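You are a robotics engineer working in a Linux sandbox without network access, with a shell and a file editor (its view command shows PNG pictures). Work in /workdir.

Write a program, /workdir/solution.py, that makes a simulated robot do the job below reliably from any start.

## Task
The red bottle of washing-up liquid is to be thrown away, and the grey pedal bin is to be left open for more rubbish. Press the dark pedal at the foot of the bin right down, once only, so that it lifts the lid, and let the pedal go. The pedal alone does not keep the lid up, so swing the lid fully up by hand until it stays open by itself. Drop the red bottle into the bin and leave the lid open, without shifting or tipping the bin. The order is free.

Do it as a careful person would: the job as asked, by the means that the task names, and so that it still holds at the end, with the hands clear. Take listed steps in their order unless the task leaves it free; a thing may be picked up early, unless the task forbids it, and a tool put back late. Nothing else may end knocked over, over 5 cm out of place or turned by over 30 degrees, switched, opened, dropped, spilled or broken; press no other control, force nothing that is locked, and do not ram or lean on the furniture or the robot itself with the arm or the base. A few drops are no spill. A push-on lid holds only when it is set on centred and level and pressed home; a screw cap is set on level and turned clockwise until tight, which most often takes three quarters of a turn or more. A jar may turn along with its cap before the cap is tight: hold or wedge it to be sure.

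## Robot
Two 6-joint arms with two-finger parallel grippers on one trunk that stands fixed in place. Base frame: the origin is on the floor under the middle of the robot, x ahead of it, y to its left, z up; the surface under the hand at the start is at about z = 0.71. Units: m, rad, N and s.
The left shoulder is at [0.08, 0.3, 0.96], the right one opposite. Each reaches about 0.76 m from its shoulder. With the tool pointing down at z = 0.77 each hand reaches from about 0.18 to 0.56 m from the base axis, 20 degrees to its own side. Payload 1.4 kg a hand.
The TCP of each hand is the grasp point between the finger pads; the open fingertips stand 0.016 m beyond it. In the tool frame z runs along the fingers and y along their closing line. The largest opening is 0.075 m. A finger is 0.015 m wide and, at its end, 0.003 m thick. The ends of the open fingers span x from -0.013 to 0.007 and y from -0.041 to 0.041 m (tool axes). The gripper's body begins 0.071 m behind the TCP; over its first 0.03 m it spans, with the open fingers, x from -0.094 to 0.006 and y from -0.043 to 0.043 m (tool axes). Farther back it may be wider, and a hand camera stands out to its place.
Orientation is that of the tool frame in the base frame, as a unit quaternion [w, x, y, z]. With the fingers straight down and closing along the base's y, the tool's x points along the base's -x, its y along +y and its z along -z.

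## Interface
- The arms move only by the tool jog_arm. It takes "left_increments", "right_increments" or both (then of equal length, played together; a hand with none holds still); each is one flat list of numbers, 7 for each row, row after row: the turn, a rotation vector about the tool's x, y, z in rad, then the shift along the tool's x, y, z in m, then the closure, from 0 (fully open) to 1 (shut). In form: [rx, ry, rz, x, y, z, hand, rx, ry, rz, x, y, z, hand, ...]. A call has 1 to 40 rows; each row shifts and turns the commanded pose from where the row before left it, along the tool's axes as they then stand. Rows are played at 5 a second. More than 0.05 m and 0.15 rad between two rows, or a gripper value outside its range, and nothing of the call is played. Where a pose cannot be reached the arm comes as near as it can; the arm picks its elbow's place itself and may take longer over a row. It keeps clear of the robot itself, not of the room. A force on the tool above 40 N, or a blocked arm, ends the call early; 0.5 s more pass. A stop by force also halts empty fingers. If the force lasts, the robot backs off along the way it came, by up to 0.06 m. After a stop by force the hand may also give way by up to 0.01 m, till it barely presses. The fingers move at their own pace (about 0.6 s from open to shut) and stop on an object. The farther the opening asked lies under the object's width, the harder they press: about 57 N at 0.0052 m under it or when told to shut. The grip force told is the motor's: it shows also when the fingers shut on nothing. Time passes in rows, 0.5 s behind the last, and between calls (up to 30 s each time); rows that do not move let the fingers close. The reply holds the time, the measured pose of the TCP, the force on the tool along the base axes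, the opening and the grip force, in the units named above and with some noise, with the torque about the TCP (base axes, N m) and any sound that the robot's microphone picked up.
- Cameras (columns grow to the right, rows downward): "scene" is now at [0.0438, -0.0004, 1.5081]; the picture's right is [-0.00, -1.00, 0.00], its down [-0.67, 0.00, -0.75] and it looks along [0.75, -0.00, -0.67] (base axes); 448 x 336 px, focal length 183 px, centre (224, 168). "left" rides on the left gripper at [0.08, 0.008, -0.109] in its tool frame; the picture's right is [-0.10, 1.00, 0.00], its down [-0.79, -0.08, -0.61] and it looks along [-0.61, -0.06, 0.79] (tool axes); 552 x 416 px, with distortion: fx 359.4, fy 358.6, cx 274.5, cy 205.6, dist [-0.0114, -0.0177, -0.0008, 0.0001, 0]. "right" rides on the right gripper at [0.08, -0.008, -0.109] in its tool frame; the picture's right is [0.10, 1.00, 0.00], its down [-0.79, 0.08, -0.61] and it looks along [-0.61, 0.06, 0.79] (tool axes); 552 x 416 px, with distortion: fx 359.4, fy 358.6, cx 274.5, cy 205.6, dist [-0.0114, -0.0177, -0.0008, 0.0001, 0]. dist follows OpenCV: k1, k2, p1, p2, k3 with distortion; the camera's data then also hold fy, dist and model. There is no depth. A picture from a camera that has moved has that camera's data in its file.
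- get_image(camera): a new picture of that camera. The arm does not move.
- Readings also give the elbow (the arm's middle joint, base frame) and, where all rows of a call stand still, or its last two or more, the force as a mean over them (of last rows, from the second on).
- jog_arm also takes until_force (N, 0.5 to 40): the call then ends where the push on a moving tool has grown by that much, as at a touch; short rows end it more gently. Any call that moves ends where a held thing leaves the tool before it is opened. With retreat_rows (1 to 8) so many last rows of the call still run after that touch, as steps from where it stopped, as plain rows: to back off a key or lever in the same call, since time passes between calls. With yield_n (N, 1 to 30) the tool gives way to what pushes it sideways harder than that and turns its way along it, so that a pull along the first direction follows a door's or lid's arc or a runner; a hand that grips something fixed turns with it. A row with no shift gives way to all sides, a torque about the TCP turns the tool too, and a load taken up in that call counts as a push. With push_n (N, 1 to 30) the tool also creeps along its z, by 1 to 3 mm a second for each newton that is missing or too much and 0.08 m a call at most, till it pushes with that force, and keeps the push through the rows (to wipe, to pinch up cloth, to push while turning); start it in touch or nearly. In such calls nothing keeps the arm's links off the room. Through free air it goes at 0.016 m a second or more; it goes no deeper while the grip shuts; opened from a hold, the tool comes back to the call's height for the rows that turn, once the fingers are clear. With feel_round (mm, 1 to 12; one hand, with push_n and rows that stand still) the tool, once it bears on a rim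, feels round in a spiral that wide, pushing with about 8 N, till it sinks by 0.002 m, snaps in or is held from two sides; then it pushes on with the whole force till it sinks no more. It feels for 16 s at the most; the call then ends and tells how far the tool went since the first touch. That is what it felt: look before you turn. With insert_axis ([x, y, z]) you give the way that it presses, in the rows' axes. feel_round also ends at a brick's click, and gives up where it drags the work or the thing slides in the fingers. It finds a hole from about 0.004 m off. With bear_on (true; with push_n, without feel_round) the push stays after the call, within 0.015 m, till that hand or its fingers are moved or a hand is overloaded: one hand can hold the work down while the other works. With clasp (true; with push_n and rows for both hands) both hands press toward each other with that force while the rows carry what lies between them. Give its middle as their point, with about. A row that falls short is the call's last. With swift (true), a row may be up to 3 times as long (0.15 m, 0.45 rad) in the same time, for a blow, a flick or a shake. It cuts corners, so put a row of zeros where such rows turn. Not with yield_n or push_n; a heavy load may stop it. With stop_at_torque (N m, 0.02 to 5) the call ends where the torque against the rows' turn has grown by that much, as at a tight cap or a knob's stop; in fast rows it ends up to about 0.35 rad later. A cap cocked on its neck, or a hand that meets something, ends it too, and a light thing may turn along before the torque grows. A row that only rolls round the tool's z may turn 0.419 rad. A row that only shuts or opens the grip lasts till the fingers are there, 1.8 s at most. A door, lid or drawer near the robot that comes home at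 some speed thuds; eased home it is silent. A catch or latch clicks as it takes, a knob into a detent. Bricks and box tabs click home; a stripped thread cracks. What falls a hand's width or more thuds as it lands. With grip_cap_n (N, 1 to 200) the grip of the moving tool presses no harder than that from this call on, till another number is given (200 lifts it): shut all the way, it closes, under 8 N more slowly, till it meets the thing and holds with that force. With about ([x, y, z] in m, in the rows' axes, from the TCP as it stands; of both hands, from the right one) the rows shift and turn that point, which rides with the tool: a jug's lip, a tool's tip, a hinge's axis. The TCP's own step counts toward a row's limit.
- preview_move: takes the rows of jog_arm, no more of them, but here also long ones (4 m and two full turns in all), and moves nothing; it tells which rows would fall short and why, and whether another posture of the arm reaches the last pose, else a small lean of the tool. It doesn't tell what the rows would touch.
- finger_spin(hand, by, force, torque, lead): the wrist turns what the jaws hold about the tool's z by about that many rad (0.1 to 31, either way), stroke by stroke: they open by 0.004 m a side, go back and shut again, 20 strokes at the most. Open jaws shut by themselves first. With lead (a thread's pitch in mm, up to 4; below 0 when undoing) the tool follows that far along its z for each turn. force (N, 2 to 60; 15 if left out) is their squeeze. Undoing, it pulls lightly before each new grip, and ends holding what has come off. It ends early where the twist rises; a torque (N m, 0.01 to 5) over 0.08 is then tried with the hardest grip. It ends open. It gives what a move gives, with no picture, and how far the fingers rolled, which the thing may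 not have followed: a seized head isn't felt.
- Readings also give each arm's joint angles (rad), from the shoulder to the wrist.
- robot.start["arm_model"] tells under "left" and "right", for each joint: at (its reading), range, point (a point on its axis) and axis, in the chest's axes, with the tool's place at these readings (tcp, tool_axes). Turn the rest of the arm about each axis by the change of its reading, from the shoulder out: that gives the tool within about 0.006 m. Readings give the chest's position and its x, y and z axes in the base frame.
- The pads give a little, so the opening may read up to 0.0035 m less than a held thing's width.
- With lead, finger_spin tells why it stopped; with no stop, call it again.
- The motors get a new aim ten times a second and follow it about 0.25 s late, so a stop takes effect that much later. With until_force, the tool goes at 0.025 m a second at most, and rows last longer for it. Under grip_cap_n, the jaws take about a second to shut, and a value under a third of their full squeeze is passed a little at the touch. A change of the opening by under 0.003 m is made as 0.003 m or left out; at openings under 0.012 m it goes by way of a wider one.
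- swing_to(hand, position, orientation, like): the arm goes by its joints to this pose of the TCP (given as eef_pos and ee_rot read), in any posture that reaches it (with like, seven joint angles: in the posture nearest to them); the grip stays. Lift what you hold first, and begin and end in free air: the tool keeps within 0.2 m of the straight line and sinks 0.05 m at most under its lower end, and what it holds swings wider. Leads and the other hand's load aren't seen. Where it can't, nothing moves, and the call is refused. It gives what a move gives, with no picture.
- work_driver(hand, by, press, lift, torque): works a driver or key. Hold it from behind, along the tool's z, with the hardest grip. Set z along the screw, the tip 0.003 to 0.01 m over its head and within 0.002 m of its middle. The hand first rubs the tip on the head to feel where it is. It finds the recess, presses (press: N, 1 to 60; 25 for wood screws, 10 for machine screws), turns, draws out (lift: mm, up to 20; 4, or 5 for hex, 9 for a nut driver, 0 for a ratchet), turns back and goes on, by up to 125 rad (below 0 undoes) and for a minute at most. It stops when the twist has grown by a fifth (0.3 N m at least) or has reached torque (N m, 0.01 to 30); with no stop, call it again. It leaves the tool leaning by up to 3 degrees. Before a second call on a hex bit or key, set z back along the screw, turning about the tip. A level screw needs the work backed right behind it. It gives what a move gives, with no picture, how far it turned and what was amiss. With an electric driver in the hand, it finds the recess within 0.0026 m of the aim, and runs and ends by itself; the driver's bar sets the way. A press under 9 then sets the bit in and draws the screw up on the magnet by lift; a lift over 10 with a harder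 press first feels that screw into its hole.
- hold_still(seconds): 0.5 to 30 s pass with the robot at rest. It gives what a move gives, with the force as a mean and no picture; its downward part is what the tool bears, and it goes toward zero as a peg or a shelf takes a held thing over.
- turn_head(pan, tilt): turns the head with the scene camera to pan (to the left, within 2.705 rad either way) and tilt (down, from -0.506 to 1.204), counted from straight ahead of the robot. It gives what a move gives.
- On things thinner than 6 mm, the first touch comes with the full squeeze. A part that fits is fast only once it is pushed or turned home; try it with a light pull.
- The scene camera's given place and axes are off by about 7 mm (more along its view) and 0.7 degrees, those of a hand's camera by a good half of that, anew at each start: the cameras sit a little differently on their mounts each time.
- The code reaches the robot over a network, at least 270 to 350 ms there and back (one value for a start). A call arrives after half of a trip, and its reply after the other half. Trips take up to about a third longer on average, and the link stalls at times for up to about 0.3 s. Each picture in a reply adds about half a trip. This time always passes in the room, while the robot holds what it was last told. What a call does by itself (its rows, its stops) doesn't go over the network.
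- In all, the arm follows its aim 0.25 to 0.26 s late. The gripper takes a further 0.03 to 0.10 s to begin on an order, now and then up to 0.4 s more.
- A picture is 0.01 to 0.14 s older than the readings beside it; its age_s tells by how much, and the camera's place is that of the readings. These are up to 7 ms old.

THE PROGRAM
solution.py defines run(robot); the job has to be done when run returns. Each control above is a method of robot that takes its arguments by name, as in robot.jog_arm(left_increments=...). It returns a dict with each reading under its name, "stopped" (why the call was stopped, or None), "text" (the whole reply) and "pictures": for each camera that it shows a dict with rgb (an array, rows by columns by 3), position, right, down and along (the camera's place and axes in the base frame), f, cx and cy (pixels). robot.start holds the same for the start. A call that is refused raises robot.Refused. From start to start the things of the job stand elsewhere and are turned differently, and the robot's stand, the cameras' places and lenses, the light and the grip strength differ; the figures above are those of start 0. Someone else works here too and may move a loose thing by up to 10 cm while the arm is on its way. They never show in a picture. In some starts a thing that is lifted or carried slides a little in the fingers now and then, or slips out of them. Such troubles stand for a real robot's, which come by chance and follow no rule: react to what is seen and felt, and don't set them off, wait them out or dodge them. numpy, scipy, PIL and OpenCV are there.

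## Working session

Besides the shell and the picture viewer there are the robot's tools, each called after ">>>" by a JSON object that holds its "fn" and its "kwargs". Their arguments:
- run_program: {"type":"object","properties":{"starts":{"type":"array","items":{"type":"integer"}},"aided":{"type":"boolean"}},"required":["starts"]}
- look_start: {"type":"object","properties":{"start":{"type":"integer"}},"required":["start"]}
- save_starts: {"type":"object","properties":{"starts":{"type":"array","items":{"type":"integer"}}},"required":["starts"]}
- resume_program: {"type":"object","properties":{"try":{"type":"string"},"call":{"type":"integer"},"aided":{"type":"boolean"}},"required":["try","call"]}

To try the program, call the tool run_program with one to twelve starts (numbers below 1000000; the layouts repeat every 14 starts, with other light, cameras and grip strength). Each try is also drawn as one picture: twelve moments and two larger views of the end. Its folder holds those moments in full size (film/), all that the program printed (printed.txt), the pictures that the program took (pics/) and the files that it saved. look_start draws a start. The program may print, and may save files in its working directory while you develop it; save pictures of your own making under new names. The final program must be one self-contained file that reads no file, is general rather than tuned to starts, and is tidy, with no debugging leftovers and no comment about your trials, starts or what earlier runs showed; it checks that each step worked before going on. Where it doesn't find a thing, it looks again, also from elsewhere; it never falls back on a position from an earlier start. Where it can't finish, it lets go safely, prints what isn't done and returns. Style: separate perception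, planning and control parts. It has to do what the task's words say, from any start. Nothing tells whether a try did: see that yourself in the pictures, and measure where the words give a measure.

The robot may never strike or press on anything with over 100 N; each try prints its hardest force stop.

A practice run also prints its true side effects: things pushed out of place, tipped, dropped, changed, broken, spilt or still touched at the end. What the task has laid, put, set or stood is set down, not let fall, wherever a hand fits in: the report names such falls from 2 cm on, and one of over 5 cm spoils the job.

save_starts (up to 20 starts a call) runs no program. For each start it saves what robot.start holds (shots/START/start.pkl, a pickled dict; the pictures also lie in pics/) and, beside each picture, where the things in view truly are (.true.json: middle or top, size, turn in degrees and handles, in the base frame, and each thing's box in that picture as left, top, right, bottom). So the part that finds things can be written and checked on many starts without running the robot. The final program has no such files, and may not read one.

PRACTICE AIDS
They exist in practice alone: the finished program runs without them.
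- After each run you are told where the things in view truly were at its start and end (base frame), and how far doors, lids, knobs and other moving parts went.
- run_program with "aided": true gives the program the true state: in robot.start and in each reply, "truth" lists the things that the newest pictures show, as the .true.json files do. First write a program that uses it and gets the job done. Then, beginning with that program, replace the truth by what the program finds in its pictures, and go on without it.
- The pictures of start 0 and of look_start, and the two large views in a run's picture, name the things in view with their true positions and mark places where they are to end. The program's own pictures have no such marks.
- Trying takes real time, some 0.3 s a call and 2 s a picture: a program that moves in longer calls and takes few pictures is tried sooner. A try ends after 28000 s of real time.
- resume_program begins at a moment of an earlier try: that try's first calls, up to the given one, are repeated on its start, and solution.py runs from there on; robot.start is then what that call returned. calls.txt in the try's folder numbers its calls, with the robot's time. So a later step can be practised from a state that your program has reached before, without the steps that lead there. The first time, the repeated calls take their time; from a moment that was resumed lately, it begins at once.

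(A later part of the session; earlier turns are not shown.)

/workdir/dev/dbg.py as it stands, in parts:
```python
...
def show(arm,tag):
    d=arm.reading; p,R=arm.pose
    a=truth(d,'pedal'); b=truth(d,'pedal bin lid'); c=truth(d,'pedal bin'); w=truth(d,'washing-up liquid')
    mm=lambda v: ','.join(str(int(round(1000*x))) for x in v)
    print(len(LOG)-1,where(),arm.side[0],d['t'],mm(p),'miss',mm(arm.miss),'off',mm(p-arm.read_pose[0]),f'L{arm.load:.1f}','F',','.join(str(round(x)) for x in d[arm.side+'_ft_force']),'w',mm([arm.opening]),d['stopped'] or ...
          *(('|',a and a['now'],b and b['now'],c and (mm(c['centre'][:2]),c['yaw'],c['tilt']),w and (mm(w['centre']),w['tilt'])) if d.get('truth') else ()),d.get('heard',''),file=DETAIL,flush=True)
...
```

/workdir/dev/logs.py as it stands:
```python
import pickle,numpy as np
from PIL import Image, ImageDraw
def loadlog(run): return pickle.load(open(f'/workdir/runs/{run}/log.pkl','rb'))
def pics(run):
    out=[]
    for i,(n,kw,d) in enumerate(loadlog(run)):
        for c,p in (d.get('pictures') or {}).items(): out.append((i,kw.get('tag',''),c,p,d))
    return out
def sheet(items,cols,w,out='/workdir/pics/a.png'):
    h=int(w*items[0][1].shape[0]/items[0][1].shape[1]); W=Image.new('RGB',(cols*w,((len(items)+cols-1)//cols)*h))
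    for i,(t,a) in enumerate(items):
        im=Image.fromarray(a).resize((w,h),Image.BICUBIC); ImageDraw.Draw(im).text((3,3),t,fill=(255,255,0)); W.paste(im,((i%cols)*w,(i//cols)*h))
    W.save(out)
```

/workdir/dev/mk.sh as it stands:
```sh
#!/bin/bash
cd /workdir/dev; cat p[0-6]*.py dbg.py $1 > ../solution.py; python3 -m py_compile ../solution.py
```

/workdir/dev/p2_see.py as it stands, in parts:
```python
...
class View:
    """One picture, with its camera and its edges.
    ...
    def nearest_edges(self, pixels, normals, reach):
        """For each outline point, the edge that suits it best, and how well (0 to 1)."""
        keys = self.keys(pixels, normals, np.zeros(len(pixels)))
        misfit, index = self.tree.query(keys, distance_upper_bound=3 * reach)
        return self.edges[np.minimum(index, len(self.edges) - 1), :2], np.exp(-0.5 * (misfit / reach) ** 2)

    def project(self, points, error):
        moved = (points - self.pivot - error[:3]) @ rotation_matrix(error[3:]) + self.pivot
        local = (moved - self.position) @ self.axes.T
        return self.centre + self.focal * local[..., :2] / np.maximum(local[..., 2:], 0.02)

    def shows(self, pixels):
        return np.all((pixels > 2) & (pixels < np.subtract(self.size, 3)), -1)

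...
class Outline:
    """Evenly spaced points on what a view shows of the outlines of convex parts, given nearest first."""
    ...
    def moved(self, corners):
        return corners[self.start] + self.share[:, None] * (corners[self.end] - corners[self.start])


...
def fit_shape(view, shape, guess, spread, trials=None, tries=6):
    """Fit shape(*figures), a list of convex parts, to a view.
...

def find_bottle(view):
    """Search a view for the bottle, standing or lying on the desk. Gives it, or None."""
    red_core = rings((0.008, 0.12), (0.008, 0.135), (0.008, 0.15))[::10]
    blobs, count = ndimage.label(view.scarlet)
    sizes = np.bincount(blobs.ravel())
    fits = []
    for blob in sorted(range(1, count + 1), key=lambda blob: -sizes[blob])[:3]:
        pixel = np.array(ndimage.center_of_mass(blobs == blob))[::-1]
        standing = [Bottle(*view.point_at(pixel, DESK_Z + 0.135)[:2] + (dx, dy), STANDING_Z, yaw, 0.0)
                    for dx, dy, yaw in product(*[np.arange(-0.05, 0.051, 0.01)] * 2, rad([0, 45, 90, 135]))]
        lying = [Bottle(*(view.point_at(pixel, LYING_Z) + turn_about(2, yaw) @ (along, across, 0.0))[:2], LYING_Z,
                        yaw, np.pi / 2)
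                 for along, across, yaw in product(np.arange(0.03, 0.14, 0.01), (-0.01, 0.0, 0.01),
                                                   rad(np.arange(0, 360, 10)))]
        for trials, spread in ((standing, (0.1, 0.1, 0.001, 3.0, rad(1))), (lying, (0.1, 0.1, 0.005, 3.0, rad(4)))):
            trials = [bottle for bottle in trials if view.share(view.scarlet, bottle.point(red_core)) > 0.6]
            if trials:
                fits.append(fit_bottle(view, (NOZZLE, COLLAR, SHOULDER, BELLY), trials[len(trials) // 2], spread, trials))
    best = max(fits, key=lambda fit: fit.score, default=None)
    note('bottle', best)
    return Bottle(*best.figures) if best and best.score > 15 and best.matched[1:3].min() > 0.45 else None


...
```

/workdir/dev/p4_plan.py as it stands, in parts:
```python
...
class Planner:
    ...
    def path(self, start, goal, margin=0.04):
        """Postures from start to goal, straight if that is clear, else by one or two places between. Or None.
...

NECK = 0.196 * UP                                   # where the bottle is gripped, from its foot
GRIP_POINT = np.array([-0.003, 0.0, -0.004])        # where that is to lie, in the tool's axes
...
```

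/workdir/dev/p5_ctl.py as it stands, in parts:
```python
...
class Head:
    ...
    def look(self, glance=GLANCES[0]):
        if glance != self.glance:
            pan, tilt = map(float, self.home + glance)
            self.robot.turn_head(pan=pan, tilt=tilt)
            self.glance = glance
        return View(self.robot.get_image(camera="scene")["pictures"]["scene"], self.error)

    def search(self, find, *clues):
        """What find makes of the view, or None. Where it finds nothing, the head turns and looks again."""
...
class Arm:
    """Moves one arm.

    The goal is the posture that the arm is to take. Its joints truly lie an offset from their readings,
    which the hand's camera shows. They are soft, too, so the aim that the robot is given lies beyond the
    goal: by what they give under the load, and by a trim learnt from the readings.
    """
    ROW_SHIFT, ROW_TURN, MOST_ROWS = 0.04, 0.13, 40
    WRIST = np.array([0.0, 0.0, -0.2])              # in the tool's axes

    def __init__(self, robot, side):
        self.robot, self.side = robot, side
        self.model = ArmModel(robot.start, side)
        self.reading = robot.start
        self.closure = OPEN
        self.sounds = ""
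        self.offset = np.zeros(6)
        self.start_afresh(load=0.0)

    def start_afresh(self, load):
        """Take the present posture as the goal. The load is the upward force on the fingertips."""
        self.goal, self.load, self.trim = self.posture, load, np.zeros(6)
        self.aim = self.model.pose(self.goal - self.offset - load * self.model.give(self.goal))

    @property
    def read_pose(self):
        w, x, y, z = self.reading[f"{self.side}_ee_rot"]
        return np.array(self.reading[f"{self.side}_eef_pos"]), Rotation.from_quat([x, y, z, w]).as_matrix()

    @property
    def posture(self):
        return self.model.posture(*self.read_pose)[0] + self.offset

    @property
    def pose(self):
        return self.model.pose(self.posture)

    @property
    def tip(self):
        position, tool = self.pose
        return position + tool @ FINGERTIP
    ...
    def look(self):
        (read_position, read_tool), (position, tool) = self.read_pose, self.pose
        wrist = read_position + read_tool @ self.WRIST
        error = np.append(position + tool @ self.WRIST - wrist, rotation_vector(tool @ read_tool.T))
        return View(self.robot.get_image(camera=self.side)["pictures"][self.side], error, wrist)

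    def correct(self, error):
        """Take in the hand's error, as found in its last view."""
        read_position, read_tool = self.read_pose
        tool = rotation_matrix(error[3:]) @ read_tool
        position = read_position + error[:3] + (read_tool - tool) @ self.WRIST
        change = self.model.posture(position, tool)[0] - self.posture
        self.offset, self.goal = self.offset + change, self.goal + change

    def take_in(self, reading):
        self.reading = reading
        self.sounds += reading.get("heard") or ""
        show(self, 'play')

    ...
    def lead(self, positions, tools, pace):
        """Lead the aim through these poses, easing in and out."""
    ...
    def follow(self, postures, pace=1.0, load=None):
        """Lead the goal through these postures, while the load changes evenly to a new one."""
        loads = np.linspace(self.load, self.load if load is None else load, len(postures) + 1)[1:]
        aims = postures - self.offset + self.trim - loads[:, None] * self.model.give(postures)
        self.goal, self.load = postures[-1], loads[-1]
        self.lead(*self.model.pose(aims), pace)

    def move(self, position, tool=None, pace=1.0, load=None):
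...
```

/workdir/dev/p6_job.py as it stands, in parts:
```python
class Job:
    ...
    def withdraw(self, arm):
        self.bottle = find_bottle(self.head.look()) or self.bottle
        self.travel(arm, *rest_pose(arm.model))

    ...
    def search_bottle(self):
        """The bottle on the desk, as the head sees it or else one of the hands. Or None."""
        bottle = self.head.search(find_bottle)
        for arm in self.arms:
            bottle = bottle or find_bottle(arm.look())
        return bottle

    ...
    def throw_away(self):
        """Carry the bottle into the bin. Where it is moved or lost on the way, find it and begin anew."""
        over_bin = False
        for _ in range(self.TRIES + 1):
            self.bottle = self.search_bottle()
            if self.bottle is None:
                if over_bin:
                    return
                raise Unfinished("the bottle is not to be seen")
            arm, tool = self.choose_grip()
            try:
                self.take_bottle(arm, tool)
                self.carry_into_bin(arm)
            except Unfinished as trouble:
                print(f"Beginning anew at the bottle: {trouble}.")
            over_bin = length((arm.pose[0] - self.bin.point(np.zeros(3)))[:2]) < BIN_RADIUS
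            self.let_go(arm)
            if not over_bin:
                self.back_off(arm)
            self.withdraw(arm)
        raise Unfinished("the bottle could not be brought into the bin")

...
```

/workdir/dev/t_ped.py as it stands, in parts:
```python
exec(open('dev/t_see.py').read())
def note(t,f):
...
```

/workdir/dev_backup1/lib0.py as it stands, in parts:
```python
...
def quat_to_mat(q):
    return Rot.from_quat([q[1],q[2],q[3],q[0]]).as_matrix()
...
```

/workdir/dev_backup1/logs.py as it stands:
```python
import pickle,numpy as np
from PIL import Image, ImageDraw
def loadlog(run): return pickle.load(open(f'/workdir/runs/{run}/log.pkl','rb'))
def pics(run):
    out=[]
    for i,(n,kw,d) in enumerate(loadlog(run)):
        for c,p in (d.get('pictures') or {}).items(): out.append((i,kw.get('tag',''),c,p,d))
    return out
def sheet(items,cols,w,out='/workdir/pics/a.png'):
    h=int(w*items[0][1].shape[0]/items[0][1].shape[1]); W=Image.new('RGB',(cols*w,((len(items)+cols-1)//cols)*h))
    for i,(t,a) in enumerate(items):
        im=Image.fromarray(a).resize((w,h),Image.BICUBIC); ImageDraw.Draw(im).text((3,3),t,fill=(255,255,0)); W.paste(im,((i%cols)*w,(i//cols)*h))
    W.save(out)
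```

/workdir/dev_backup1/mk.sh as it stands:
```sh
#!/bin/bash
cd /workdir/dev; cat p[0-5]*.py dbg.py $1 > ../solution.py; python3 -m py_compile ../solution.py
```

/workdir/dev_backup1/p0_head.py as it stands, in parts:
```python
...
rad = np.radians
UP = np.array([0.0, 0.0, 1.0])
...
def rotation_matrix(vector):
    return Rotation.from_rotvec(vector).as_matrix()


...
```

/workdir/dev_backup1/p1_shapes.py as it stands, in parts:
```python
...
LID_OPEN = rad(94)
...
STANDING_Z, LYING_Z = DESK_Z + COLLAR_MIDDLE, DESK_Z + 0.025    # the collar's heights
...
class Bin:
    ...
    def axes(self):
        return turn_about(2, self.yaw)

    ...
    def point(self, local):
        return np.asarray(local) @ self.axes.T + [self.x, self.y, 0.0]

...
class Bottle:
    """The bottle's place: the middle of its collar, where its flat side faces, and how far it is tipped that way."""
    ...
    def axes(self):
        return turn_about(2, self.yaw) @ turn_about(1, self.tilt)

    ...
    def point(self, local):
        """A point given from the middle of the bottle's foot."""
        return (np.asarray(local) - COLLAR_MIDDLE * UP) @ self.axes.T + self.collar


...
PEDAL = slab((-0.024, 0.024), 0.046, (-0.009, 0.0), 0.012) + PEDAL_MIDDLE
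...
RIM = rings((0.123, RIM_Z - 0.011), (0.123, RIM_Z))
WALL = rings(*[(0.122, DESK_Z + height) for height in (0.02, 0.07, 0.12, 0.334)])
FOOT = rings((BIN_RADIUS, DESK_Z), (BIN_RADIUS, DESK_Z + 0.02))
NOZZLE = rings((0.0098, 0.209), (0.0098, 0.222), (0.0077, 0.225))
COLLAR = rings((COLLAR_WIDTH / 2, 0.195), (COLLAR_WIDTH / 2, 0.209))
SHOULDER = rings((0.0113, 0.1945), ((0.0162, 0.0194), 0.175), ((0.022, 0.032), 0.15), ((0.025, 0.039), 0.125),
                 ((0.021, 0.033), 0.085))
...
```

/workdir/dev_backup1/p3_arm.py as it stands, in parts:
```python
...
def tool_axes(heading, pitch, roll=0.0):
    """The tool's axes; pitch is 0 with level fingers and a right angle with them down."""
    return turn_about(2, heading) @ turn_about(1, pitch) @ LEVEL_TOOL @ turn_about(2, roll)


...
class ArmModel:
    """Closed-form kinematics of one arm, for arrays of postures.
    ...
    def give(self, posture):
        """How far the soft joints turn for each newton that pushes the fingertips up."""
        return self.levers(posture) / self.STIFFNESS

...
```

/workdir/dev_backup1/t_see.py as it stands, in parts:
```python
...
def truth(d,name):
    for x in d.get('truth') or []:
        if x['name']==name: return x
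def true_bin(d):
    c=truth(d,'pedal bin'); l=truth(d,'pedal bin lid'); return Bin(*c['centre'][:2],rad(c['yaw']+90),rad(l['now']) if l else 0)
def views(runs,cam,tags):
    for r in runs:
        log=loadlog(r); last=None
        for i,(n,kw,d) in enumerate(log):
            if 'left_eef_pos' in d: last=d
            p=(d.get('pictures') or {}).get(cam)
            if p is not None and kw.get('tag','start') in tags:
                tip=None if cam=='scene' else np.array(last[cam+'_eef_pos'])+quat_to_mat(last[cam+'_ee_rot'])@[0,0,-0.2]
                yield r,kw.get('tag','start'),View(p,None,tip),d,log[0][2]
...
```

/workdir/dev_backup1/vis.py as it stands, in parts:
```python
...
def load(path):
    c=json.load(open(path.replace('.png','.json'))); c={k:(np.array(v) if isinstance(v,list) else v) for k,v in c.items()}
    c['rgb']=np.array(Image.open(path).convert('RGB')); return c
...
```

```bash
cd /workdir; cat > dev/t_off.py <<'E'
exec(open('dev/t_see.py').read())
from scipy.optimize import least_squares
def note(*a): pass
def collect(r):
    log=loadlog(r); st=log[0][2]; M=ArmModel(st,'left'); b=true_bin(st); obs=[]; last=None; w=truth(st,'washing-up liquid')
    for i,(n,kw,d) in enumerate(log):
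        if 'left_eef_pos' in d: last=d
        w=truth(d,'washing-up liquid') or w
        p=(d.get('pictures') or {}).get('left'); t=kw.get('tag','')
        if p is None or not ('aim_at' in t or 'take_bottle' in t): continue
        P,T=np.array(last['left_eef_pos']),quat_to_mat(last['left_ee_rot']); v=View(p,None,P+T@[0,0,-0.2])
        if 'aim' in t:
            parts=[b.point(x) for x in (PEDAL,WALL,FOOT)]
        else:
            bo=Bottle(*w['centre'][:2],STANDING_Z,rad(w['yaw']+90),0.0); parts=[bo.point(x) for x in (SHOULDER,COLLAR,NOZZLE)]
        f=fit_shape(v,lambda z:[x+z*UP for x in parts],(0.0,),(1e-4,),tries=10)
        if 'aim' not in t:
            bb=replace(b,lid=LID_OPEN); parts=parts+[bb.point(RIM),bb.point(WALL)]
            v.error=f.error; f=fit_shape(v,lambda z:[x+z*UP for x in parts],(0.0,),(1e-4,),trials=[(0.0,)],tries=1)
        o=Outline(v,parts,f.error); e,wt=v.nearest_edges(o.pixels,o.normals,1.5)
        obs.append((v,np.vstack(parts),o,e,wt,M.posture(P,T)[0],t))
    return M,obs
def solve(M,obs,sig):
    def res(x):
        out=[x[:6]/sig,x[6:9]/0.0025,x[9:]/rad(0.25)]
        for v,pts,o,e,wt,q,t in obs:
            P0,T0=M.pose(q); P,T=M.pose(q+x[:6])
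            loc=((pts-P)@T@T0.T+P0-v.position)@v.axes.T; loc=(loc-x[6:9])@rotation_matrix(x[9:])
            px=o.moved(v.centre+v.focal*loc[:,:2]/np.maximum(loc[:,2:],0.02))
            out.append(((e-px)*o.normals).sum(-1)*np.sqrt(wt)/6)
        return np.concatenate(out)
    s=least_squares(res,np.zeros(12),x_scale=0.01); return s.x,6*np.sqrt(np.mean(s.fun[12:]**2)),np.sqrt(np.diag(np.linalg.inv(s.jac.T@s.jac)))
X=[]
for s in range(28,40):
    M,obs=collect(f'010_start{s}'); x,rms,sd=solve(M,obs[:6],np.full(6,rad(3))); X.append(x)
    qin=M.posture(np.array([0.542,-0.094,1.192]),tool_axes(rad(-40),rad(5)))[0]
    d=lambda q:((M.pose(q+x[:6])[0]-M.pose(q)[0])*1e3).round()
    print(s,np.degrees(x[:6]).round(1),(x[6:9]*1e3).round(1),np.degrees(x[9:]).round(1),'rms',round(rms,2),'ped',d(obs[0][5]),'cap',d(obs[5][5]),'in',d(qin),flush=True)
print(np.degrees(np.mean(X,0)[:6]),np.degrees(np.std(X,0)[:6]),np.degrees(sd[:6]),np.mean(X,0)[6:9]*1e3)
E
python3 dev/t_off.py; for s in $(seq 28 39); do echo $s $(grep carry_into_bin runs/010_start$s/detail.txt | tail -1 | sed -E 's/\| [-0-9.]+ [0-9.]+//' | cut -d' ' -f5,8,9,15-) $(grep ' bin \[' runs/010_start$s/detail.txt | cut -c1-40); done
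```

```text
28 [-0.1 -0.5 -1.   3.   1.3  1.8] [  0.2 -10.9  -9.9] [ 1.  -0.2 -0.1] rms 1.43 ped [1. 6. 6.] cap [ 0.  4. -0.] in [-2.  6.  2.]
29 [-0.3  1.   3.4 -8.4  1.3  1.1] [-4.3  7.9 -6.6] [-0.  -0.4 -0.2] rms 2.67 ped [ 6. -6. -9.] cap [1. 2. 0.] in [10. -7. -4.]
30 [ 0.5  0.2  1.4 -3.1 -1.1  2. ] [-4.1  2.8 -2. ] [ 0.2 -0.2  0. ] rms 1.5 ped [ 3. -2. -4.] cap [0. 3. 1.] in [ 6.  0. -1.]
31 [-0.7 -0.6  1.7 -2.7  1.9 -1.5] [-0.6 -0.5 -4.1] [0.2 0.1 0.1] rms 1.5 ped [-0. -1.  1.] cap [ 0. -5.  4.] in [-2. -3.  3.]
32 [ 0.   0.3 -1.2  1.9  1.  -2.4] [ 0.5 -3.7 -5.6] [ 0.4  0.  -0. ] rms 1.16 ped [0. 2. 1.] cap [ 2.  1. -1.] in [ 0.  2. -1.]
33 [-0.9 -0.7  2.  -1.1  2.2  1. ] [ 6.8 -4.9 -6.3] [ 0.4  0.2 -0. ] rms 1.46 ped [-3.  5. -1.] cap [-6.  1. -4.] in [-3. -1. -4.]
34 [-1.7 -0.9  1.6 -3.8  3.7  1.2] [  0.6   2.1 -11.4] [-0.1  0.2  0.2] rms 1.93 ped [ 2. -5.  4.] cap [  2. -11.  11.] in [-4. -6. 12.]
35 [-0.2  0.9 -2.5  4.4  1.6 -2.2] [ 1.3 -9.6 -7.8] [ 0.9 -0.2 -0.2] rms 1.53 ped [-1.  4.  0.] cap [ 4.  0. -7.] in [-1.  1. -7.]
36 [ -2.2  13.5  -7.2 -10.9   3.4  -1.7] [  9.8  36.2 -35.6] [ 0.6 -1.1 -1.1] rms 11.3 ped [ 21. -52. -41.] cap [ 38. -22. -33.] in [ 36. -52. -44.]
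37 [ 1.5 -0.2  0.   2.8 -1.  -0.9] [ 3.9 -5.1  0.5] [0.3 0.2 0.1] rms 2.74 ped [-0. 14. -4.] cap [-5.  8. -9.] in [  4.  12. -10.]
38 [ 0.9  0.9 -1.   2.2 -1.2 -0.2] [  1.6 -13.   -5.7] [ 0.8 -0.1 -0.2] rms 1.27 ped [ 0.  5. -5.] cap [ 1.  3. -8.] in [  4.   4. -10.]
39 [-1.2  0.4  2.8 -5.4  1.9 -0.2] [ 3.4  9.1 -3.8] [-0.1  0.1  0. ] rms 1.9 ped [-2. -2. -5.] cap [-5. -4. -1.] in [  0. -10.  -5.]
[-0.3822  1.1911 -0.0015 -1.7701  1.2595 -0.1826] [1.0035 3.7801 2.763  4.6301 1.5605 1.5079] [0.1729 0.3571 0.5249 0.7735 0.3032 0.2787] [ 1.6066  0.8603 -8.1988]
28 540,-95,1190 off 17,0,-21 ('550,-100', -90.0, 0) ('526,-87,1105', 1) 3 bin [ 0.547 -0.1 -0.788] 151 [0.
29 535,-103,1193 off -12,-27,5 ('550,-100', -90.0, 0) ('533,-79,1109', 2) 3 bin [ 0.543 -0.108 -0.472] 172 [0.
30 481,-131,1183 off 0,-16,-3 ('500,-150', -90.0, 0) ('473,-113,1100', 2) 3 bin [ 0.493 -0.143 0.415] 176 [0.
31 596,-93,1217 off 6,4,0 ('601,-106', -135.0, 0) ('577,-95,1129', 1) 3 bin [ 0.603 -0.098 -44.863] 156
32 549,-99,1190 off 20,-3,-15 ('550,-100', -90.0, 0) ('516,-84,1108', 3) 3 bin [ 0.556 -0.103 -0.713] 187 [0.
33 549,-102,1201 off 17,-9,-15 ('550,-100', -90.0, 0) ('525,-88,1116', 4) 3 bin [ 0.556 -0.108 0.175] 148 [0.
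34 586,-158,1240 off -2,-1,9 ('601,-177', -135.0, 0) ('582,-157,1150', 7) 3 bin [ 0.604 -0.172 -44.807] 164
35 554,-97,1188 off 17,6,-26 ('550,-100', -90.0, 0) ('543,-103,1103', 6) 3 bin [ 0.56 -0.101 0.352] 160 [0.
36 538,-97,1192 off -7,-10,21 ('550,-100', -90.0, 0) ('525,-83,1109', 4) 3 bin [ 0.547 -0.102 -0.711] 173 [0.
37 547,-92,1194 off 32,11,-24 ('550,-100', -90.0, 0) ('509,-91,1112', 3) 3 bin [ 0.554 -0.096 -0.587] 136 [0.
38 552,-92,1194 off 44,-1,-38 ('550,-100', -90.0, 0) ('519,-91,1125', 6) 3 bin [ 0.559 -0.095 -0.622] 186 [0.
39 528,-84,1181 off 0,-10,3 ('540,-95', -99.0, 0) ('521,-78,1095', 7) 3 bin [ 0.54 -0.093 -9.612] 151 [0.
```

```bash
cd /workdir; python3 - <<'E'
s=open('dev/t_off.py').read().split('def solve')[0]
exec(s)
D={}
for k in range(28,40):
    M,obs=collect(f'010_start{k}')
    D[k]=[(dict(position=v.position,axes=v.axes,centre=v.centre,focal=v.focal),pts,dict(start=o.start,end=o.end,share=o.share,normals=o.normals),e,wt,q,t) for v,pts,o,e,wt,q,t in obs[:6]]
pickle.dump(D,open('/tmp/off.pkl','wb'))
E
cat > dev/t_off2.py <<'E'
exec(open('dev/t_see.py').read())
from scipy.optimize import least_squares
D=pickle.load(open('/tmp/off.pkl','rb')); M=ArmModel(loadlog('010_start28')[0][2],'left')
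def true_pose(q,x):
    P,T=M.pose(q+x[:6]); return P+T@x[6:9],T@rotation_matrix(x[9:12])
def solve(obs,sig):
    def res(z):
        x=z*sig; out=[z]
        for v,pts,o,e,wt,q,t in obs:
            P0,T0=M.pose(q); P,T=true_pose(q,x)
            loc=((pts-P)@T@T0.T+P0-v['position'])@v['axes'].T
            c=v['centre']+v['focal']*loc[:,:2]/np.maximum(loc[:,2:],0.02); px=c[o['start']]+o['share'][:,None]*(c[o['end']]-c[o['start']])
            out.append(((e-px)*o['normals']).sum(-1)*np.sqrt(wt)/6)
        return np.concatenate(out)
    s=least_squares(res,np.zeros(12)); return s.x*sig,6*np.sqrt(np.mean(s.fun[12:]**2))
e=1e-6
models={'joints':np.r_[[rad(4)]*6,[e]*6],'tool':np.r_[[e]*6,[0.02]*3,[rad(4)]*3],'wrist+shift':np.r_[[e]*3,[rad(4)]*3,[0.01]*3,[e]*3],'all':np.r_[[rad(1)]*3,[rad(4)]*3,[0.01]*3,[rad(.3)]*3]}
for k,obs in D.items():
    if k==36: continue
    out=[]
    for n,sig in models.items():
        x,r=solve(obs,sig); out.append(f'{n} {r:.1f}')
    print(k,*out,np.degrees(x[:6]).round(1),(x[6:9]*1e3).round())
E
python3 dev/t_off2.py
```

```text
28 joints 4.5 tool 1.4 wrist+shift 2.0 all 1.4 [-0.1 -0.3 -1.5  3.4  1.3  1.9] [18.  0. -2.]
29 joints 3.6 tool 3.1 wrist+shift 3.3 all 2.7 [-0.4  1.6  2.5 -7.9  1.4  1.2] [ -0.  -5. -14.]
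30 joints 1.8 tool 1.7 wrist+shift 1.8 all 1.5 [ 0.6  0.6  0.7 -2.8 -1.1  2.2] [ 1. -6. -6.]
31 joints 1.7 tool 1.8 wrist+shift 2.2 all 1.5 [-1.  -0.1  0.7 -2.2  1.9 -1.7] [ 4.  3. -5.]
32 joints 2.0 tool 1.3 wrist+shift 1.4 all 1.1 [ 0.   0.5 -1.4  2.   1.  -2.5] [ 8.  1. -3.]
33 joints 2.8 tool 1.5 wrist+shift 1.8 all 1.4 [-0.8 -0.3  0.8 -0.1  2.2  0.9] [11.  7. -5.]
34 joints 2.6 tool 3.6 wrist+shift 3.8 all 1.9 [-1.9 -0.1  0.8 -3.9  3.6  1. ] [  4.   4. -15.]
35 joints 3.7 tool 2.2 wrist+shift 1.9 all 1.5 [-0.3  0.6 -2.2  4.2  1.7 -2.1] [15.  2.  2.]
37 joints 3.3 tool 4.0 wrist+shift 3.1 all 2.7 [ 1.3 -0.3 -0.2  3.3 -0.9 -1.1] [4. 6. 4.]
38 joints 4.5 tool 2.3 wrist+shift 1.9 all 1.2 [ 0.8  0.5 -1.   2.7 -0.9 -0.2] [16.  2.  5.]
39 joints 2.6 tool 2.2 wrist+shift 2.6 all 1.8 [-1.2  1.8  1.3 -4.7  2.  -0.4] [ -6.   3. -16.]
```

```bash
cd /workdir; python3 - <<'E'
p='/workdir/dev/p5_ctl.py'; s=open(p).read()
s=s.replace('''    The goal is the posture that the arm is to take. Its joints truly lie an offset from their readings,
    which the hand's camera shows. They are soft, too, so the aim that the robot is given lies beyond the
    goal: by what they give under the load, and by a trim learnt from the readings.
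''','''    The hand truly lies an offset and a twist from where it is read; its camera shows by how much. The goal
    is the posture that the arm is truly to take. The joints are soft, so the aim that the robot is given
    lies beyond the goal: by what they give under the load, and by a trim learnt from the readings.
''')
s=s.replace("        self.offset = np.zeros(6)\n","        self.offset, self.twist = np.zeros(3), np.eye(3)        # in the tool's axes, as read\n")
s=s.replace('''        self.aim = self.model.pose(self.goal - self.offset - load * self.model.give(self.goal))
''','''        self.aim = self.aim_for(self.goal, load)

    def aim_for(self, postures, loads):
        positions, tools = self.model.pose(postures + self.trim - loads * self.model.give(postures))
        tools = tools @ self.twist.T
        return positions - tools @ self.offset, tools
''')
s=s.replace('''    @property
    def posture(self):
        return self.model.posture(*self.read_pose)[0] + self.offset

    @property
    def pose(self):
        return self.model.pose(self.posture)
''','''    @property
    def pose(self):
        position, tool = self.read_pose
        return position + tool @ self.offset, tool @ self.twist

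    @property
    def posture(self):
        return self.model.posture(*self.pose)[0]
''')
a=s.index('        read_position, read_tool = self.read_pose\n        tool = rotation_matrix'); b=s.index('    def take_in')
s=s[:a]+'''        before, tool = self.posture, self.read_pose[1]
        self.twist = rotation_matrix(error[3:] @ tool)
        self.offset = error[:3] @ tool + self.WRIST - self.twist @ self.WRIST
        self.goal = self.goal + self.posture - before

'''+s[b:]
s=s.replace('''        aims = postures - self.offset + self.trim - loads[:, None] * self.model.give(postures)
        self.goal, self.load = postures[-1], loads[-1]
        self.lead(*self.model.pose(aims), pace)
''','''        self.goal, self.load = postures[-1], loads[-1]
        self.lead(*self.aim_for(postures, loads[:, None]), pace)
''')
open(p,'w').write(s)

p='/workdir/dev/p2_see.py'; s=open(p).read()
s=s.replace('''def find_bottle(view):
    """Search a view for the bottle, standing or lying on the desk. Gives it, or None."""
''','''def find_bottle(view, bin_):
    """Search a view for the bottle, standing or lying on the desk, not in the bin. Gives it, or None."""
''')
s=s.replace('''    blobs, count = ndimage.label(view.scarlet)
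''','''    opening = cv2.convexHull(np.rint(view.project(bin_.point(RIM), view.error)).astype(np.int32))
    blobs, count = ndimage.label(cv2.fillConvexPoly(view.scarlet.astype(np.uint8), opening, 0))
''')
open(p,'w').write(s)

p='/workdir/dev/p6_job.py'; s=open(p).read()
s=s.replace("find_bottle(self.head.look())","find_bottle(self.head.look(), self.bin)").replace("self.head.search(find_bottle)","self.head.search(find_bottle, self.bin)").replace("find_bottle(arm.look())","find_bottle(arm.look(), self.bin)")
open(p,'w').write(s)
E
sed -i 's/^NECK = 0.196/NECK = 0.202/' dev/p4_plan.py; dev/mk.sh; sed -i 's/^NECK = 0.202/NECK = 0.196/' dev/p4_plan.py
cat > dev/sum.sh <<'E'
#!/bin/bash
# short table of the bottle part of a run
grep -E "${2:-take_bottle|carry|let_go|set_down|lift}" runs/$1/detail.txt | grep -v 'w 7[45]  |.*, 0) $' | sed -E 's/<[a-z_]+//; s/\| [-0-9.]+ [0-9.]+ \([^)]*\)/|/; s/stopped in row/ROW/; s/\((left|right) hand\): the held.*one\./SLIP/' | cut -c1-140
E
chmod +x dev/sum.sh
```

```text
(no output)
```

>>> {"fn": "run_program", "kwargs": {"starts": [34,37,38], "aided": true}}

```text
start 34: the program ran to its end; ended at 171 s after 89 calls; force stops 0; side effects: none; picture: runs/011_start34/film.png
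truly, at the start (base frame, m): pedal middle [0.495, -0.071, 0.749], turned to -0.0 degrees (shut 0.0, open 6.0); pedal bin lid middle [0.6, -0.176, 1.073], turned to -0.0 degrees (shut 0.0, open 94.0); washing-up liquid middle [0.7, 0.02, 0.822], turned 104.0 degrees; pedal bin middle [0.601, -0.177, 0.882], turned -135.0 degrees; black tin lid middle [0.405, -0.384, 0.727], turned -135.0 degrees; black polish tin middle [0.405, -0.384, 0.719], turned -135.0 degrees; nail brush middle [0.329, -0.463, 0.727], turned -147.0 degrees; right desk drawer middle [0.227, -0.355, 0.615], slid to 0.0 (shut 0.0, open 0.26); sponge middle [0.243, -0.547, 0.726]; sticker middle [0.624, -0.383, 0.71], turned -125.0 degrees; bar of soap middle [0.151, -0.646, 0.734], turned -135.0 degrees; soap dish middle [0.151, -0.646, 0.722], turned -135.0 degrees; left desk drawer middle [0.581, -0.001, 0.615], slid to 0.0 (shut 0.0, open 0.26)
truly, at the end (base frame, m): pedal middle [0.495, -0.071, 0.749], turned to -0.0 degrees (shut 0.0, open 6.0); pedal bin lid middle [0.706, -0.282, 1.184], turned to 94.0 degrees (shut 0.0, open 94.0); pedal bin middle [0.601, -0.177, 0.882], turned -135.0 degrees; nail brush middle [0.329, -0.463, 0.727], turned -147.0 degrees; black tin lid middle [0.405, -0.384, 0.727], turned -135.0 degrees; black polish tin middle [0.405, -0.384, 0.719], turned -135.0 degrees; sponge middle [0.243, -0.547, 0.726]; right desk drawer middle [0.227, -0.355, 0.615], slid to 0.0 (shut 0.0, open 0.26); bar of soap middle [0.151, -0.646, 0.734], turned -135.0 degrees; soap dish middle [0.151, -0.646, 0.722], turned -135.0 degrees; sticker middle [0.624, -0.383, 0.71], turned -125.0 degrees
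truly, parts that move: pedal turns from 0 (shut) to 6 (open) degrees: -0 at the start, -0 to 6.5 on the way, -0 at the end; pedal bin lid turns from 0 (shut) to 94 (open) degrees: -0 at the start, -0 to 94 on the way, 94 at the end; right desk drawer slides from 0 (shut) to 260 (open) mm: 0 at the start, 0 to 0 on the way, 0 at the end; left desk drawer slides from 0 (shut) to 260 (open) mm: 0 at the start, 0 to 0 on the way, 0 at the end
The bottle is in the bin and the lid stands open.

start 37: the program ran to its end; ended at 171 s after 91 calls; force stops 0; side effects: none; picture: runs/011_start37/film.png
truly, at the start (base frame, m): pedal middle [0.4, -0.1, 0.749], turned to -0.0 degrees (shut 0.0, open 6.0); pedal bin lid middle [0.549, -0.1, 1.073], turned to -0.0 degrees (shut 0.0, open 94.0); washing-up liquid middle [0.436, 0.21, 0.822], turned 50.0 degrees; pedal bin middle [0.55, -0.1, 0.882], turned -90.0 degrees; black tin lid middle [0.558, -0.385, 0.727], turned -90.0 degrees; black polish tin middle [0.558, -0.385, 0.719], turned -90.0 degrees; nail brush middle [0.56, -0.495, 0.727], turned -102.0 degrees; right desk drawer middle [0.411, -0.49, 0.615], slid to 0.0 (shut 0.0, open 0.26); sticker middle [0.712, -0.23, 0.71], turned -80.0 degrees; sponge middle [0.558, -0.615, 0.726]; left desk drawer middle [0.411, 0.01, 0.615], slid to 0.0 (shut 0.0, open 0.26); right trainer middle [0.762, 0.139, 0.758], turned -29.0 degrees; yellow toothbrush middle [0.757, -0.114, 0.718], turned 20.0 degrees
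truly, at the end (base frame, m): pedal middle [0.4, -0.1, 0.749], turned to -0.0 degrees (shut 0.0, open 6.0); pedal bin lid middle [0.698, -0.1, 1.184], turned to 94.0 degrees (shut 0.0, open 94.0); pedal bin middle [0.55, -0.1, 0.882], turned -90.0 degrees; black tin lid middle [0.558, -0.385, 0.727], turned -90.0 degrees; black polish tin middle [0.558, -0.385, 0.719], turned -90.0 degrees; nail brush middle [0.56, -0.495, 0.727], turned -102.0 degrees; right desk drawer middle [0.411, -0.49, 0.615], slid to 0.0 (shut 0.0, open 0.26)
truly, parts that move: pedal turns from 0 (shut) to 6 (open) degrees: -0 at the start, -0 to 6.5 on the way, -0 at the end; pedal bin lid turns from 0 (shut) to 94 (open) degrees: -0 at the start, -0 to 94 on the way, 94 at the end; right desk drawer slides from 0 (shut) to 260 (open) mm: 0 at the start, 0 to 0 on the way, 0 at the end; left desk drawer slides from 0 (shut) to 260 (open) mm: 0 at the start, 0 to 0 on the way, 0 at the end
The bottle is in the bin and the lid stands open.

start 38: the program ran to its end; ended at 168 s after 89 calls; force stops 0; side effects: none; picture: runs/011_start38/film.png
truly, at the start (base frame, m): pedal middle [0.4, -0.1, 0.749], turned to -0.0 degrees (shut 0.0, open 6.0); pedal bin lid middle [0.549, -0.1, 1.073], turned to -0.0 degrees (shut 0.0, open 94.0); washing-up liquid middle [0.466, 0.211, 0.822], turned 59.0 degrees; pedal bin middle [0.55, -0.1, 0.882], turned -90.0 degrees; black tin lid middle [0.558, -0.385, 0.727], turned -90.0 degrees; black polish tin middle [0.558, -0.385, 0.719], turned -90.0 degrees; nail brush middle [0.56, -0.495, 0.727], turned -102.0 degrees; right desk drawer middle [0.411, -0.49, 0.615], slid to 0.0 (shut 0.0, open 0.26); sticker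 middle [0.712, -0.23, 0.71], turned -80.0 degrees; sponge middle [0.558, -0.615, 0.726]; left desk drawer middle [0.411, 0.01, 0.615], slid to 0.0 (shut 0.0, open 0.26); right trainer middle [0.762, 0.139, 0.758], turned -29.0 degrees; yellow toothbrush middle [0.757, -0.114, 0.718], turned 20.0 degrees
truly, at the end (base frame, m): pedal middle [0.4, -0.1, 0.749], turned to -0.0 degrees (shut 0.0, open 6.0); pedal bin lid middle [0.698, -0.1, 1.184], turned to 94.0 degrees (shut 0.0, open 94.0); washing-up liquid middle [0.586, -0.051, 0.849], turned 29.0 degrees; pedal bin middle [0.55, -0.1, 0.882], turned -90.0 degrees; black tin lid middle [0.558, -0.385, 0.727], turned -90.0 degrees; black polish tin middle [0.558, -0.385, 0.719], turned -90.0 degrees; nail brush middle [0.56, -0.495, 0.727], turned -102.0 degrees; right desk drawer middle [0.411, -0.49, 0.615], slid to 0.0 (shut 0.0, open 0.26)
truly, parts that move: pedal turns from 0 (shut) to 6 (open) degrees: -0 at the start, -0 to 6.5 on the way, -0 at the end; pedal bin lid turns from 0 (shut) to 94 (open) degrees: -0 at the start, -0 to 94 on the way, 94 at the end; right desk drawer slides from 0 (shut) to 260 (open) mm: 0 at the start, 0 to 0 on the way, 0 at the end; left desk drawer slides from 0 (shut) to 260 (open) mm: 0 at the start, 0 to 0 on the way, 0 at the end
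The bottle is in the bin and the lid stands open.
```

```bash
cd /workdir; for s in 34 37 38; do echo == $s; dev/sum.sh 011_start$s | head -12; done; dev/mk.sh; grep '^NECK' solution.py
```

```text
== 34
59 take_bottle l 119.3 704,22,908 miss -1,1,0 off -10,3,9 L0.0 F -2,2,1 w 29  | ('700,20,822', 0) 
60 take_bottle l 122.4 706,21,911 miss -3,2,-3 off -10,3,9 L-5.5 F -8,3,-5 w 29  | ('700,20,823', 0) 
61 take_bottle l 124.0 705,22,916 miss -2,1,17 off -10,2,9 L-5.5 F -1,1,-9 w 29  | ('697,21,826', 2) 
62 take_bottle l 126.1 709,19,960 miss -6,3,-2 off -11,3,9 L-6.7 F 1,-1,-8 w 29  | ('705,17,870', 1) 
63 take_bottle l 127.8 709,19,982 miss -6,3,1 off -11,3,9 L-6.6 F 1,0,-8 w 29  | ('705,17,892', 1) 
64 travel l 133.5 660,40,1316 miss 1,0,-4 off -14,3,0 L-6.6 F 5,-2,-4 w 29  | ('688,29,1236', 22) 
65 carry_into_bin l 137.3 554,-112,1349 miss 9,-25,-37 off -12,7,-1 L-6.6 F -3,2,-4 w 29  | ('578,-149,1252', 20) 
66 carry_into_bin l 139.0 565,-129,1311 miss -2,-7,1 off -12,7,0 L-6.6 F -1,2,-4 w 29  | ('579,-155,1232', 18) 
67 carry_into_bin l 140.3 560,-137,1307 miss 3,1,5 off -12,7,0 L-6.6 F 7,-6,-3 w 29  | ('578,-160,1228', 18) 
68 carry_into_bin l 142.1 568,-148,1271 miss 21,-12,-39 off -12,7,1 L-6.6 F -1,0,-5 w 29  | ('579,-165,1186', 12) 
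69 carry_into_bin l 143.5 573,-145,1264 miss 16,-14,-32 off -12,7,2 L-6.6 F 2,-2,-4 w 29  | ('583,-161,1178', 12) 
70 carry_into_bin l 144.8 571,-144,1270 miss 18,-16,-38 off -12,7,1 L-6.6 F -9,6,-10 w 29  | ('583,-160,1184', 12) 
== 37
61 take_bottle l 119.0 442,214,909 miss -1,-1,-2 off -3,15,-14 L0.0 F -2,1,0 w 28  | ('436,207,823', 2) 
62 take_bottle l 121.3 444,214,912 miss -3,0,-5 off -3,15,-14 L-5.5 F 0,0,-6 w 28  | ('437,206,824', 2) 
63 take_bottle l 122.9 444,214,935 miss -3,0,-2 off -3,15,-14 L-5.5 F 1,0,-8 w 28  | ('437,206,846', 2) 
64 take_bottle l 124.6 442,215,957 miss -1,-1,1 off -3,15,-14 L-5.2 F 0,-1,-12 w 28  | ('434,207,868', 2) 
65 take_bottle l 126.3 442,214,982 miss -1,0,0 off -3,15,-14 L-5.3 F 1,0,-9 w 28  | ('434,207,894', 2) 
66 travel l 131.9 446,203,1307 miss -2,2,5 off 5,13,-15 L-5.3 F 1,1,-10 w 28  | ('463,189,1213', 17) 
67 carry_into_bin l 137.8 527,-72,1323 miss 3,-5,-11 off 11,10,-15 L-5.3 F -5,5,-12 w 27  | ('518,-75,1220', 4) 
68 carry_into_bin l 139.1 529,-76,1318 miss 1,-1,-6 off 10,10,-15 L-5.3 F -2,3,-7 w 27  | ('518,-79,1216', 3) 
69 carry_into_bin l 140.6 533,-80,1305 miss -3,3,7 off 10,10,-15 L-5.3 F -4,4,-11 w 27  | ('520,-81,1202', 1) 
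70 carry_into_bin l 141.9 532,-80,1304 miss -2,3,8 off 10,10,-15 L-5.3 F -1,2,-8 w 27  | ('519,-81,1202', 1) 
71 carry_into_bin l 143.1 532,-79,1308 miss -1,2,4 off 10,10,-15 L-5.3 F -1,1,-8 w 27  | ('519,-80,1204', 1) 
72 carry_into_bin l 146.2 545,-89,1201 miss 1,0,-9 off 8,12,-15 L-5.3 F -2,2,-8 w 27  | ('518,-81,1103', 9) 
== 38
61 take_bottle l 118.8 474,217,908 miss -1,1,0 off 9,12,-21 L0.0 F -4,1,0 w 29  | ('466,210,823', 1) 
62 take_bottle l 121.2 477,219,911 miss -3,-1,-3 off 9,12,-21 L-5.5 F 0,-1,-3 w 29  | ('467,210,824', 1) 
63 take_bottle l 122.9 475,219,933 miss -2,-1,0 off 9,12,-21 L-5.5 F 1,0,-9 w 29  | ('465,211,845', 1) 
64 take_bottle l 124.5 476,219,957 miss -2,-1,1 off 9,12,-21 L-5.5 F 0,-1,-8 w 29  | ('466,211,868', 1) 
65 take_bottle l 126.2 476,219,983 miss -2,-1,-1 off 9,12,-21 L-5.6 F 1,-1,-7 w 29  | ('466,211,895', 1) 
66 travel l 131.7 480,214,1300 miss -4,0,12 off 17,10,-16 L-5.5 F 4,0,-1 w 29  | ('500,200,1209', 22) 
67 carry_into_bin l 133.0 477,215,1309 miss -1,0,3 off 18,10,-16 L-5.5 F 1,0,-9 w 29  | ('498,200,1217', 23) 
68 carry_into_bin l 138.7 529,-67,1327 miss 6,-9,-15 off 21,1,-16 L-5.5 F -7,7,-15 w 29  | ('538,-83,1230', 19) 
69 carry_into_bin l 140.1 534,-77,1313 miss 2,1,-1 off 20,1,-16 L-5.5 F 0,-1,-4 w 29  | ('540,-91,1214', 17) 
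70 carry_into_bin l 143.2 551,-92,1203 miss 0,3,-11 off 18,3,-19 L-5.5 F -1,0,-4 w 28  | ('536,-89,1104', 2) 
71 carry_into_bin l 144.4 553,-91,1186 miss -1,3,6 off 17,3,-19 L-5.5 F 1,-2,-3 w 28  | ('535,-88,1088', 1) 
72 carry_into_bin l 145.7 553,-90,1187 miss -2,2,5 off 17,3,-19 L-5.5 F 2,-2,-5 w 28  | ('536,-88,1088', 1) 
NECK = 0.196 * UP                                   # where the bottle is gripped, from its foot
```

>>> {"fn": "run_program", "kwargs": {"starts": [37,38], "aided": true}}

```text
start 37: the program ran to its end; ended at 165 s after 86 calls; force stops 0; side effects: none; picture: runs/012_start37/film.png
truly, at the start (base frame, m): pedal middle [0.4, -0.1, 0.749], turned to -0.0 degrees (shut 0.0, open 6.0); pedal bin lid middle [0.549, -0.1, 1.073], turned to -0.0 degrees (shut 0.0, open 94.0); washing-up liquid middle [0.436, 0.21, 0.822], turned 50.0 degrees; pedal bin middle [0.55, -0.1, 0.882], turned -90.0 degrees; black tin lid middle [0.558, -0.385, 0.727], turned -90.0 degrees; black polish tin middle [0.558, -0.385, 0.719], turned -90.0 degrees; nail brush middle [0.56, -0.495, 0.727], turned -102.0 degrees; right desk drawer middle [0.411, -0.49, 0.615], slid to 0.0 (shut 0.0, open 0.26); sticker middle [0.712, -0.23, 0.71], turned -80.0 degrees; sponge middle [0.558, -0.615, 0.726]; left desk drawer middle [0.411, 0.01, 0.615], slid to 0.0 (shut 0.0, open 0.26); right trainer middle [0.762, 0.139, 0.758], turned -29.0 degrees; yellow toothbrush middle [0.757, -0.114, 0.718], turned 20.0 degrees
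truly, at the end (base frame, m): pedal middle [0.4, -0.1, 0.749], turned to -0.0 degrees (shut 0.0, open 6.0); pedal bin lid middle [0.698, -0.1, 1.184], turned to 94.0 degrees (shut 0.0, open 94.0); pedal bin middle [0.55, -0.1, 0.882], turned -90.0 degrees; black tin lid middle [0.558, -0.385, 0.727], turned -90.0 degrees; black polish tin middle [0.558, -0.385, 0.719], turned -90.0 degrees; nail brush middle [0.56, -0.495, 0.727], turned -102.0 degrees; right desk drawer middle [0.411, -0.49, 0.615], slid to 0.0 (shut 0.0, open 0.26)
truly, parts that move: pedal turns from 0 (shut) to 6 (open) degrees: -0 at the start, -0 to 6.5 on the way, -0 at the end; pedal bin lid turns from 0 (shut) to 94 (open) degrees: -0 at the start, -0 to 94 on the way, 94 at the end; right desk drawer slides from 0 (shut) to 260 (open) mm: 0 at the start, 0 to 0 on the way, 0 at the end; left desk drawer slides from 0 (shut) to 260 (open) mm: 0 at the start, 0 to 0 on the way, 0 at the end
The bottle is in the bin and the lid stands open.

start 38: the program ran to its end; ended at 167 s after 88 calls; force stops 0; side effects: none; picture: runs/012_start38/film.png
truly, at the start (base frame, m): pedal middle [0.4, -0.1, 0.749], turned to -0.0 degrees (shut 0.0, open 6.0); pedal bin lid middle [0.549, -0.1, 1.073], turned to -0.0 degrees (shut 0.0, open 94.0); washing-up liquid middle [0.466, 0.211, 0.822], turned 59.0 degrees; pedal bin middle [0.55, -0.1, 0.882], turned -90.0 degrees; black tin lid middle [0.558, -0.385, 0.727], turned -90.0 degrees; black polish tin middle [0.558, -0.385, 0.719], turned -90.0 degrees; nail brush middle [0.56, -0.495, 0.727], turned -102.0 degrees; right desk drawer middle [0.411, -0.49, 0.615], slid to 0.0 (shut 0.0, open 0.26); sticker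 middle [0.712, -0.23, 0.71], turned -80.0 degrees; sponge middle [0.558, -0.615, 0.726]; left desk drawer middle [0.411, 0.01, 0.615], slid to 0.0 (shut 0.0, open 0.26); right trainer middle [0.762, 0.139, 0.758], turned -29.0 degrees; yellow toothbrush middle [0.757, -0.114, 0.718], turned 20.0 degrees
truly, at the end (base frame, m): pedal middle [0.4, -0.1, 0.749], turned to -0.0 degrees (shut 0.0, open 6.0); pedal bin lid middle [0.698, -0.1, 1.184], turned to 94.0 degrees (shut 0.0, open 94.0); washing-up liquid middle [0.579, -0.148, 0.843], turned 25.0 degrees; pedal bin middle [0.55, -0.1, 0.882], turned -90.0 degrees; black tin lid middle [0.558, -0.385, 0.727], turned -90.0 degrees; black polish tin middle [0.558, -0.385, 0.719], turned -90.0 degrees; nail brush middle [0.56, -0.495, 0.727], turned -102.0 degrees; right desk drawer middle [0.411, -0.49, 0.615], slid to 0.0 (shut 0.0, open 0.26)
truly, parts that move: pedal turns from 0 (shut) to 6 (open) degrees: -0 at the start, -0 to 6.5 on the way, -0 at the end; pedal bin lid turns from 0 (shut) to 94 (open) degrees: -0 at the start, -0 to 94 on the way, 94 at the end; right desk drawer slides from 0 (shut) to 260 (open) mm: 0 at the start, 0 to 0 on the way, 0 at the end; left desk drawer slides from 0 (shut) to 260 (open) mm: 0 at the start, 0 to 0 on the way, 0 at the end
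The bottle is in the bin and the lid stands open.
```

```bash
cd /workdir; python3 - <<'E'
import sys,pickle; sys.path.insert(0,'dev')
from logs import *
items=[]
for r in ('010_start34','010_start37','010_start38','012_start38'):
    P=[(f'{r} {i}',p['rgb'][60:330,130:420]) for i,t,c,p,d in pics(r) if c=='left' and 'take' in t]
    items+=P[3::4]
sheet(items,4,290)
l=loadlog('010_start38'); print(l[64][2]['text'][:900]); print({k:v for k,v in l[62][2].items() if 'force' in k or 'width' in k}); print(l[63][2]['left_finger_force'])
import numpy as np
print(np.array(l[64][1]['left_increments']).reshape(-1,7).round(4))
E
```

```text
t: 128.5
left_eef_pos: [0.4799, 0.2038, 0.9904]
left_ee_rot: [0.638, 0.088, 0.763, -0.052]
left_ft_force: [0.0, -0.6, -0.1]
left_ft_torque: [-0.01, 0.03, 0.02]
left_width: 0.0
left_finger_force: 42.9
left_joint angles: [0.248, -0.087, 0.0, 2.517, -0.679, 1.621, -0.023]
left_elbow: [0.0569, 0.3011, 1.223]
right_eef_pos: [0.271, -0.3308, 0.9798]
right_ee_rot: [0.091, 0.0, 0.996, -0.004]
right_ft_force: [-1.3, 0.5, 0.0]
right_ft_torque: [0.01, 0.03, 0.0]
right_width: 0.0
right_finger_force: 43.5
right_joint angles: [-0.131, -0.225, 0.0, 2.011, 1.176, 1.557, -0.127]
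right_elbow: [0.0209, -0.2948, 1.2171]
left joints allow a turn about the tool's z of: [1.92, -2.094]
chest position: [-0.0001, 0.0001, 0.96]
chest axes: [[1.0, 0.0, 0.0], [0.0, 1.0, 0.0], [0.0, 0.0, 1.0]]
head pan, tilt: [-0.164, 0.733]
stopped in row 4 (left hand): the held thing left the tool; the commanded pose is now the mea
{'left_ft_force': [-1.6, 0.4, 0.3], 'left_mean force': [-1.46, -0.21, -0.04], 'left_width': 0.0296, 'left_finger_force': 56.0, 'right_ft_force': [0.3, 0.8, -0.5], 'right_mean force': [-1.1, 0.67, -0.66], 'right_width': 0.0, 'right_finger_force': 43.2}
55.8
[[-0.0e+00 -3.0e-04 -0.0e+00 -3.7e-03  2.0e-04 -1.0e-03  1.0e+00]
 [-0.0e+00 -6.0e-04 -0.0e+00 -9.0e-03  4.0e-04 -2.5e-03  1.0e+00]
 [-0.0e+00 -6.0e-04 -0.0e+00 -9.0e-03  4.0e-04 -2.6e-03  1.0e+00]
 [-0.0e+00 -2.0e-04 -0.0e+00 -3.7e-03  2.0e-04 -1.1e-03  1.0e+00]]
```

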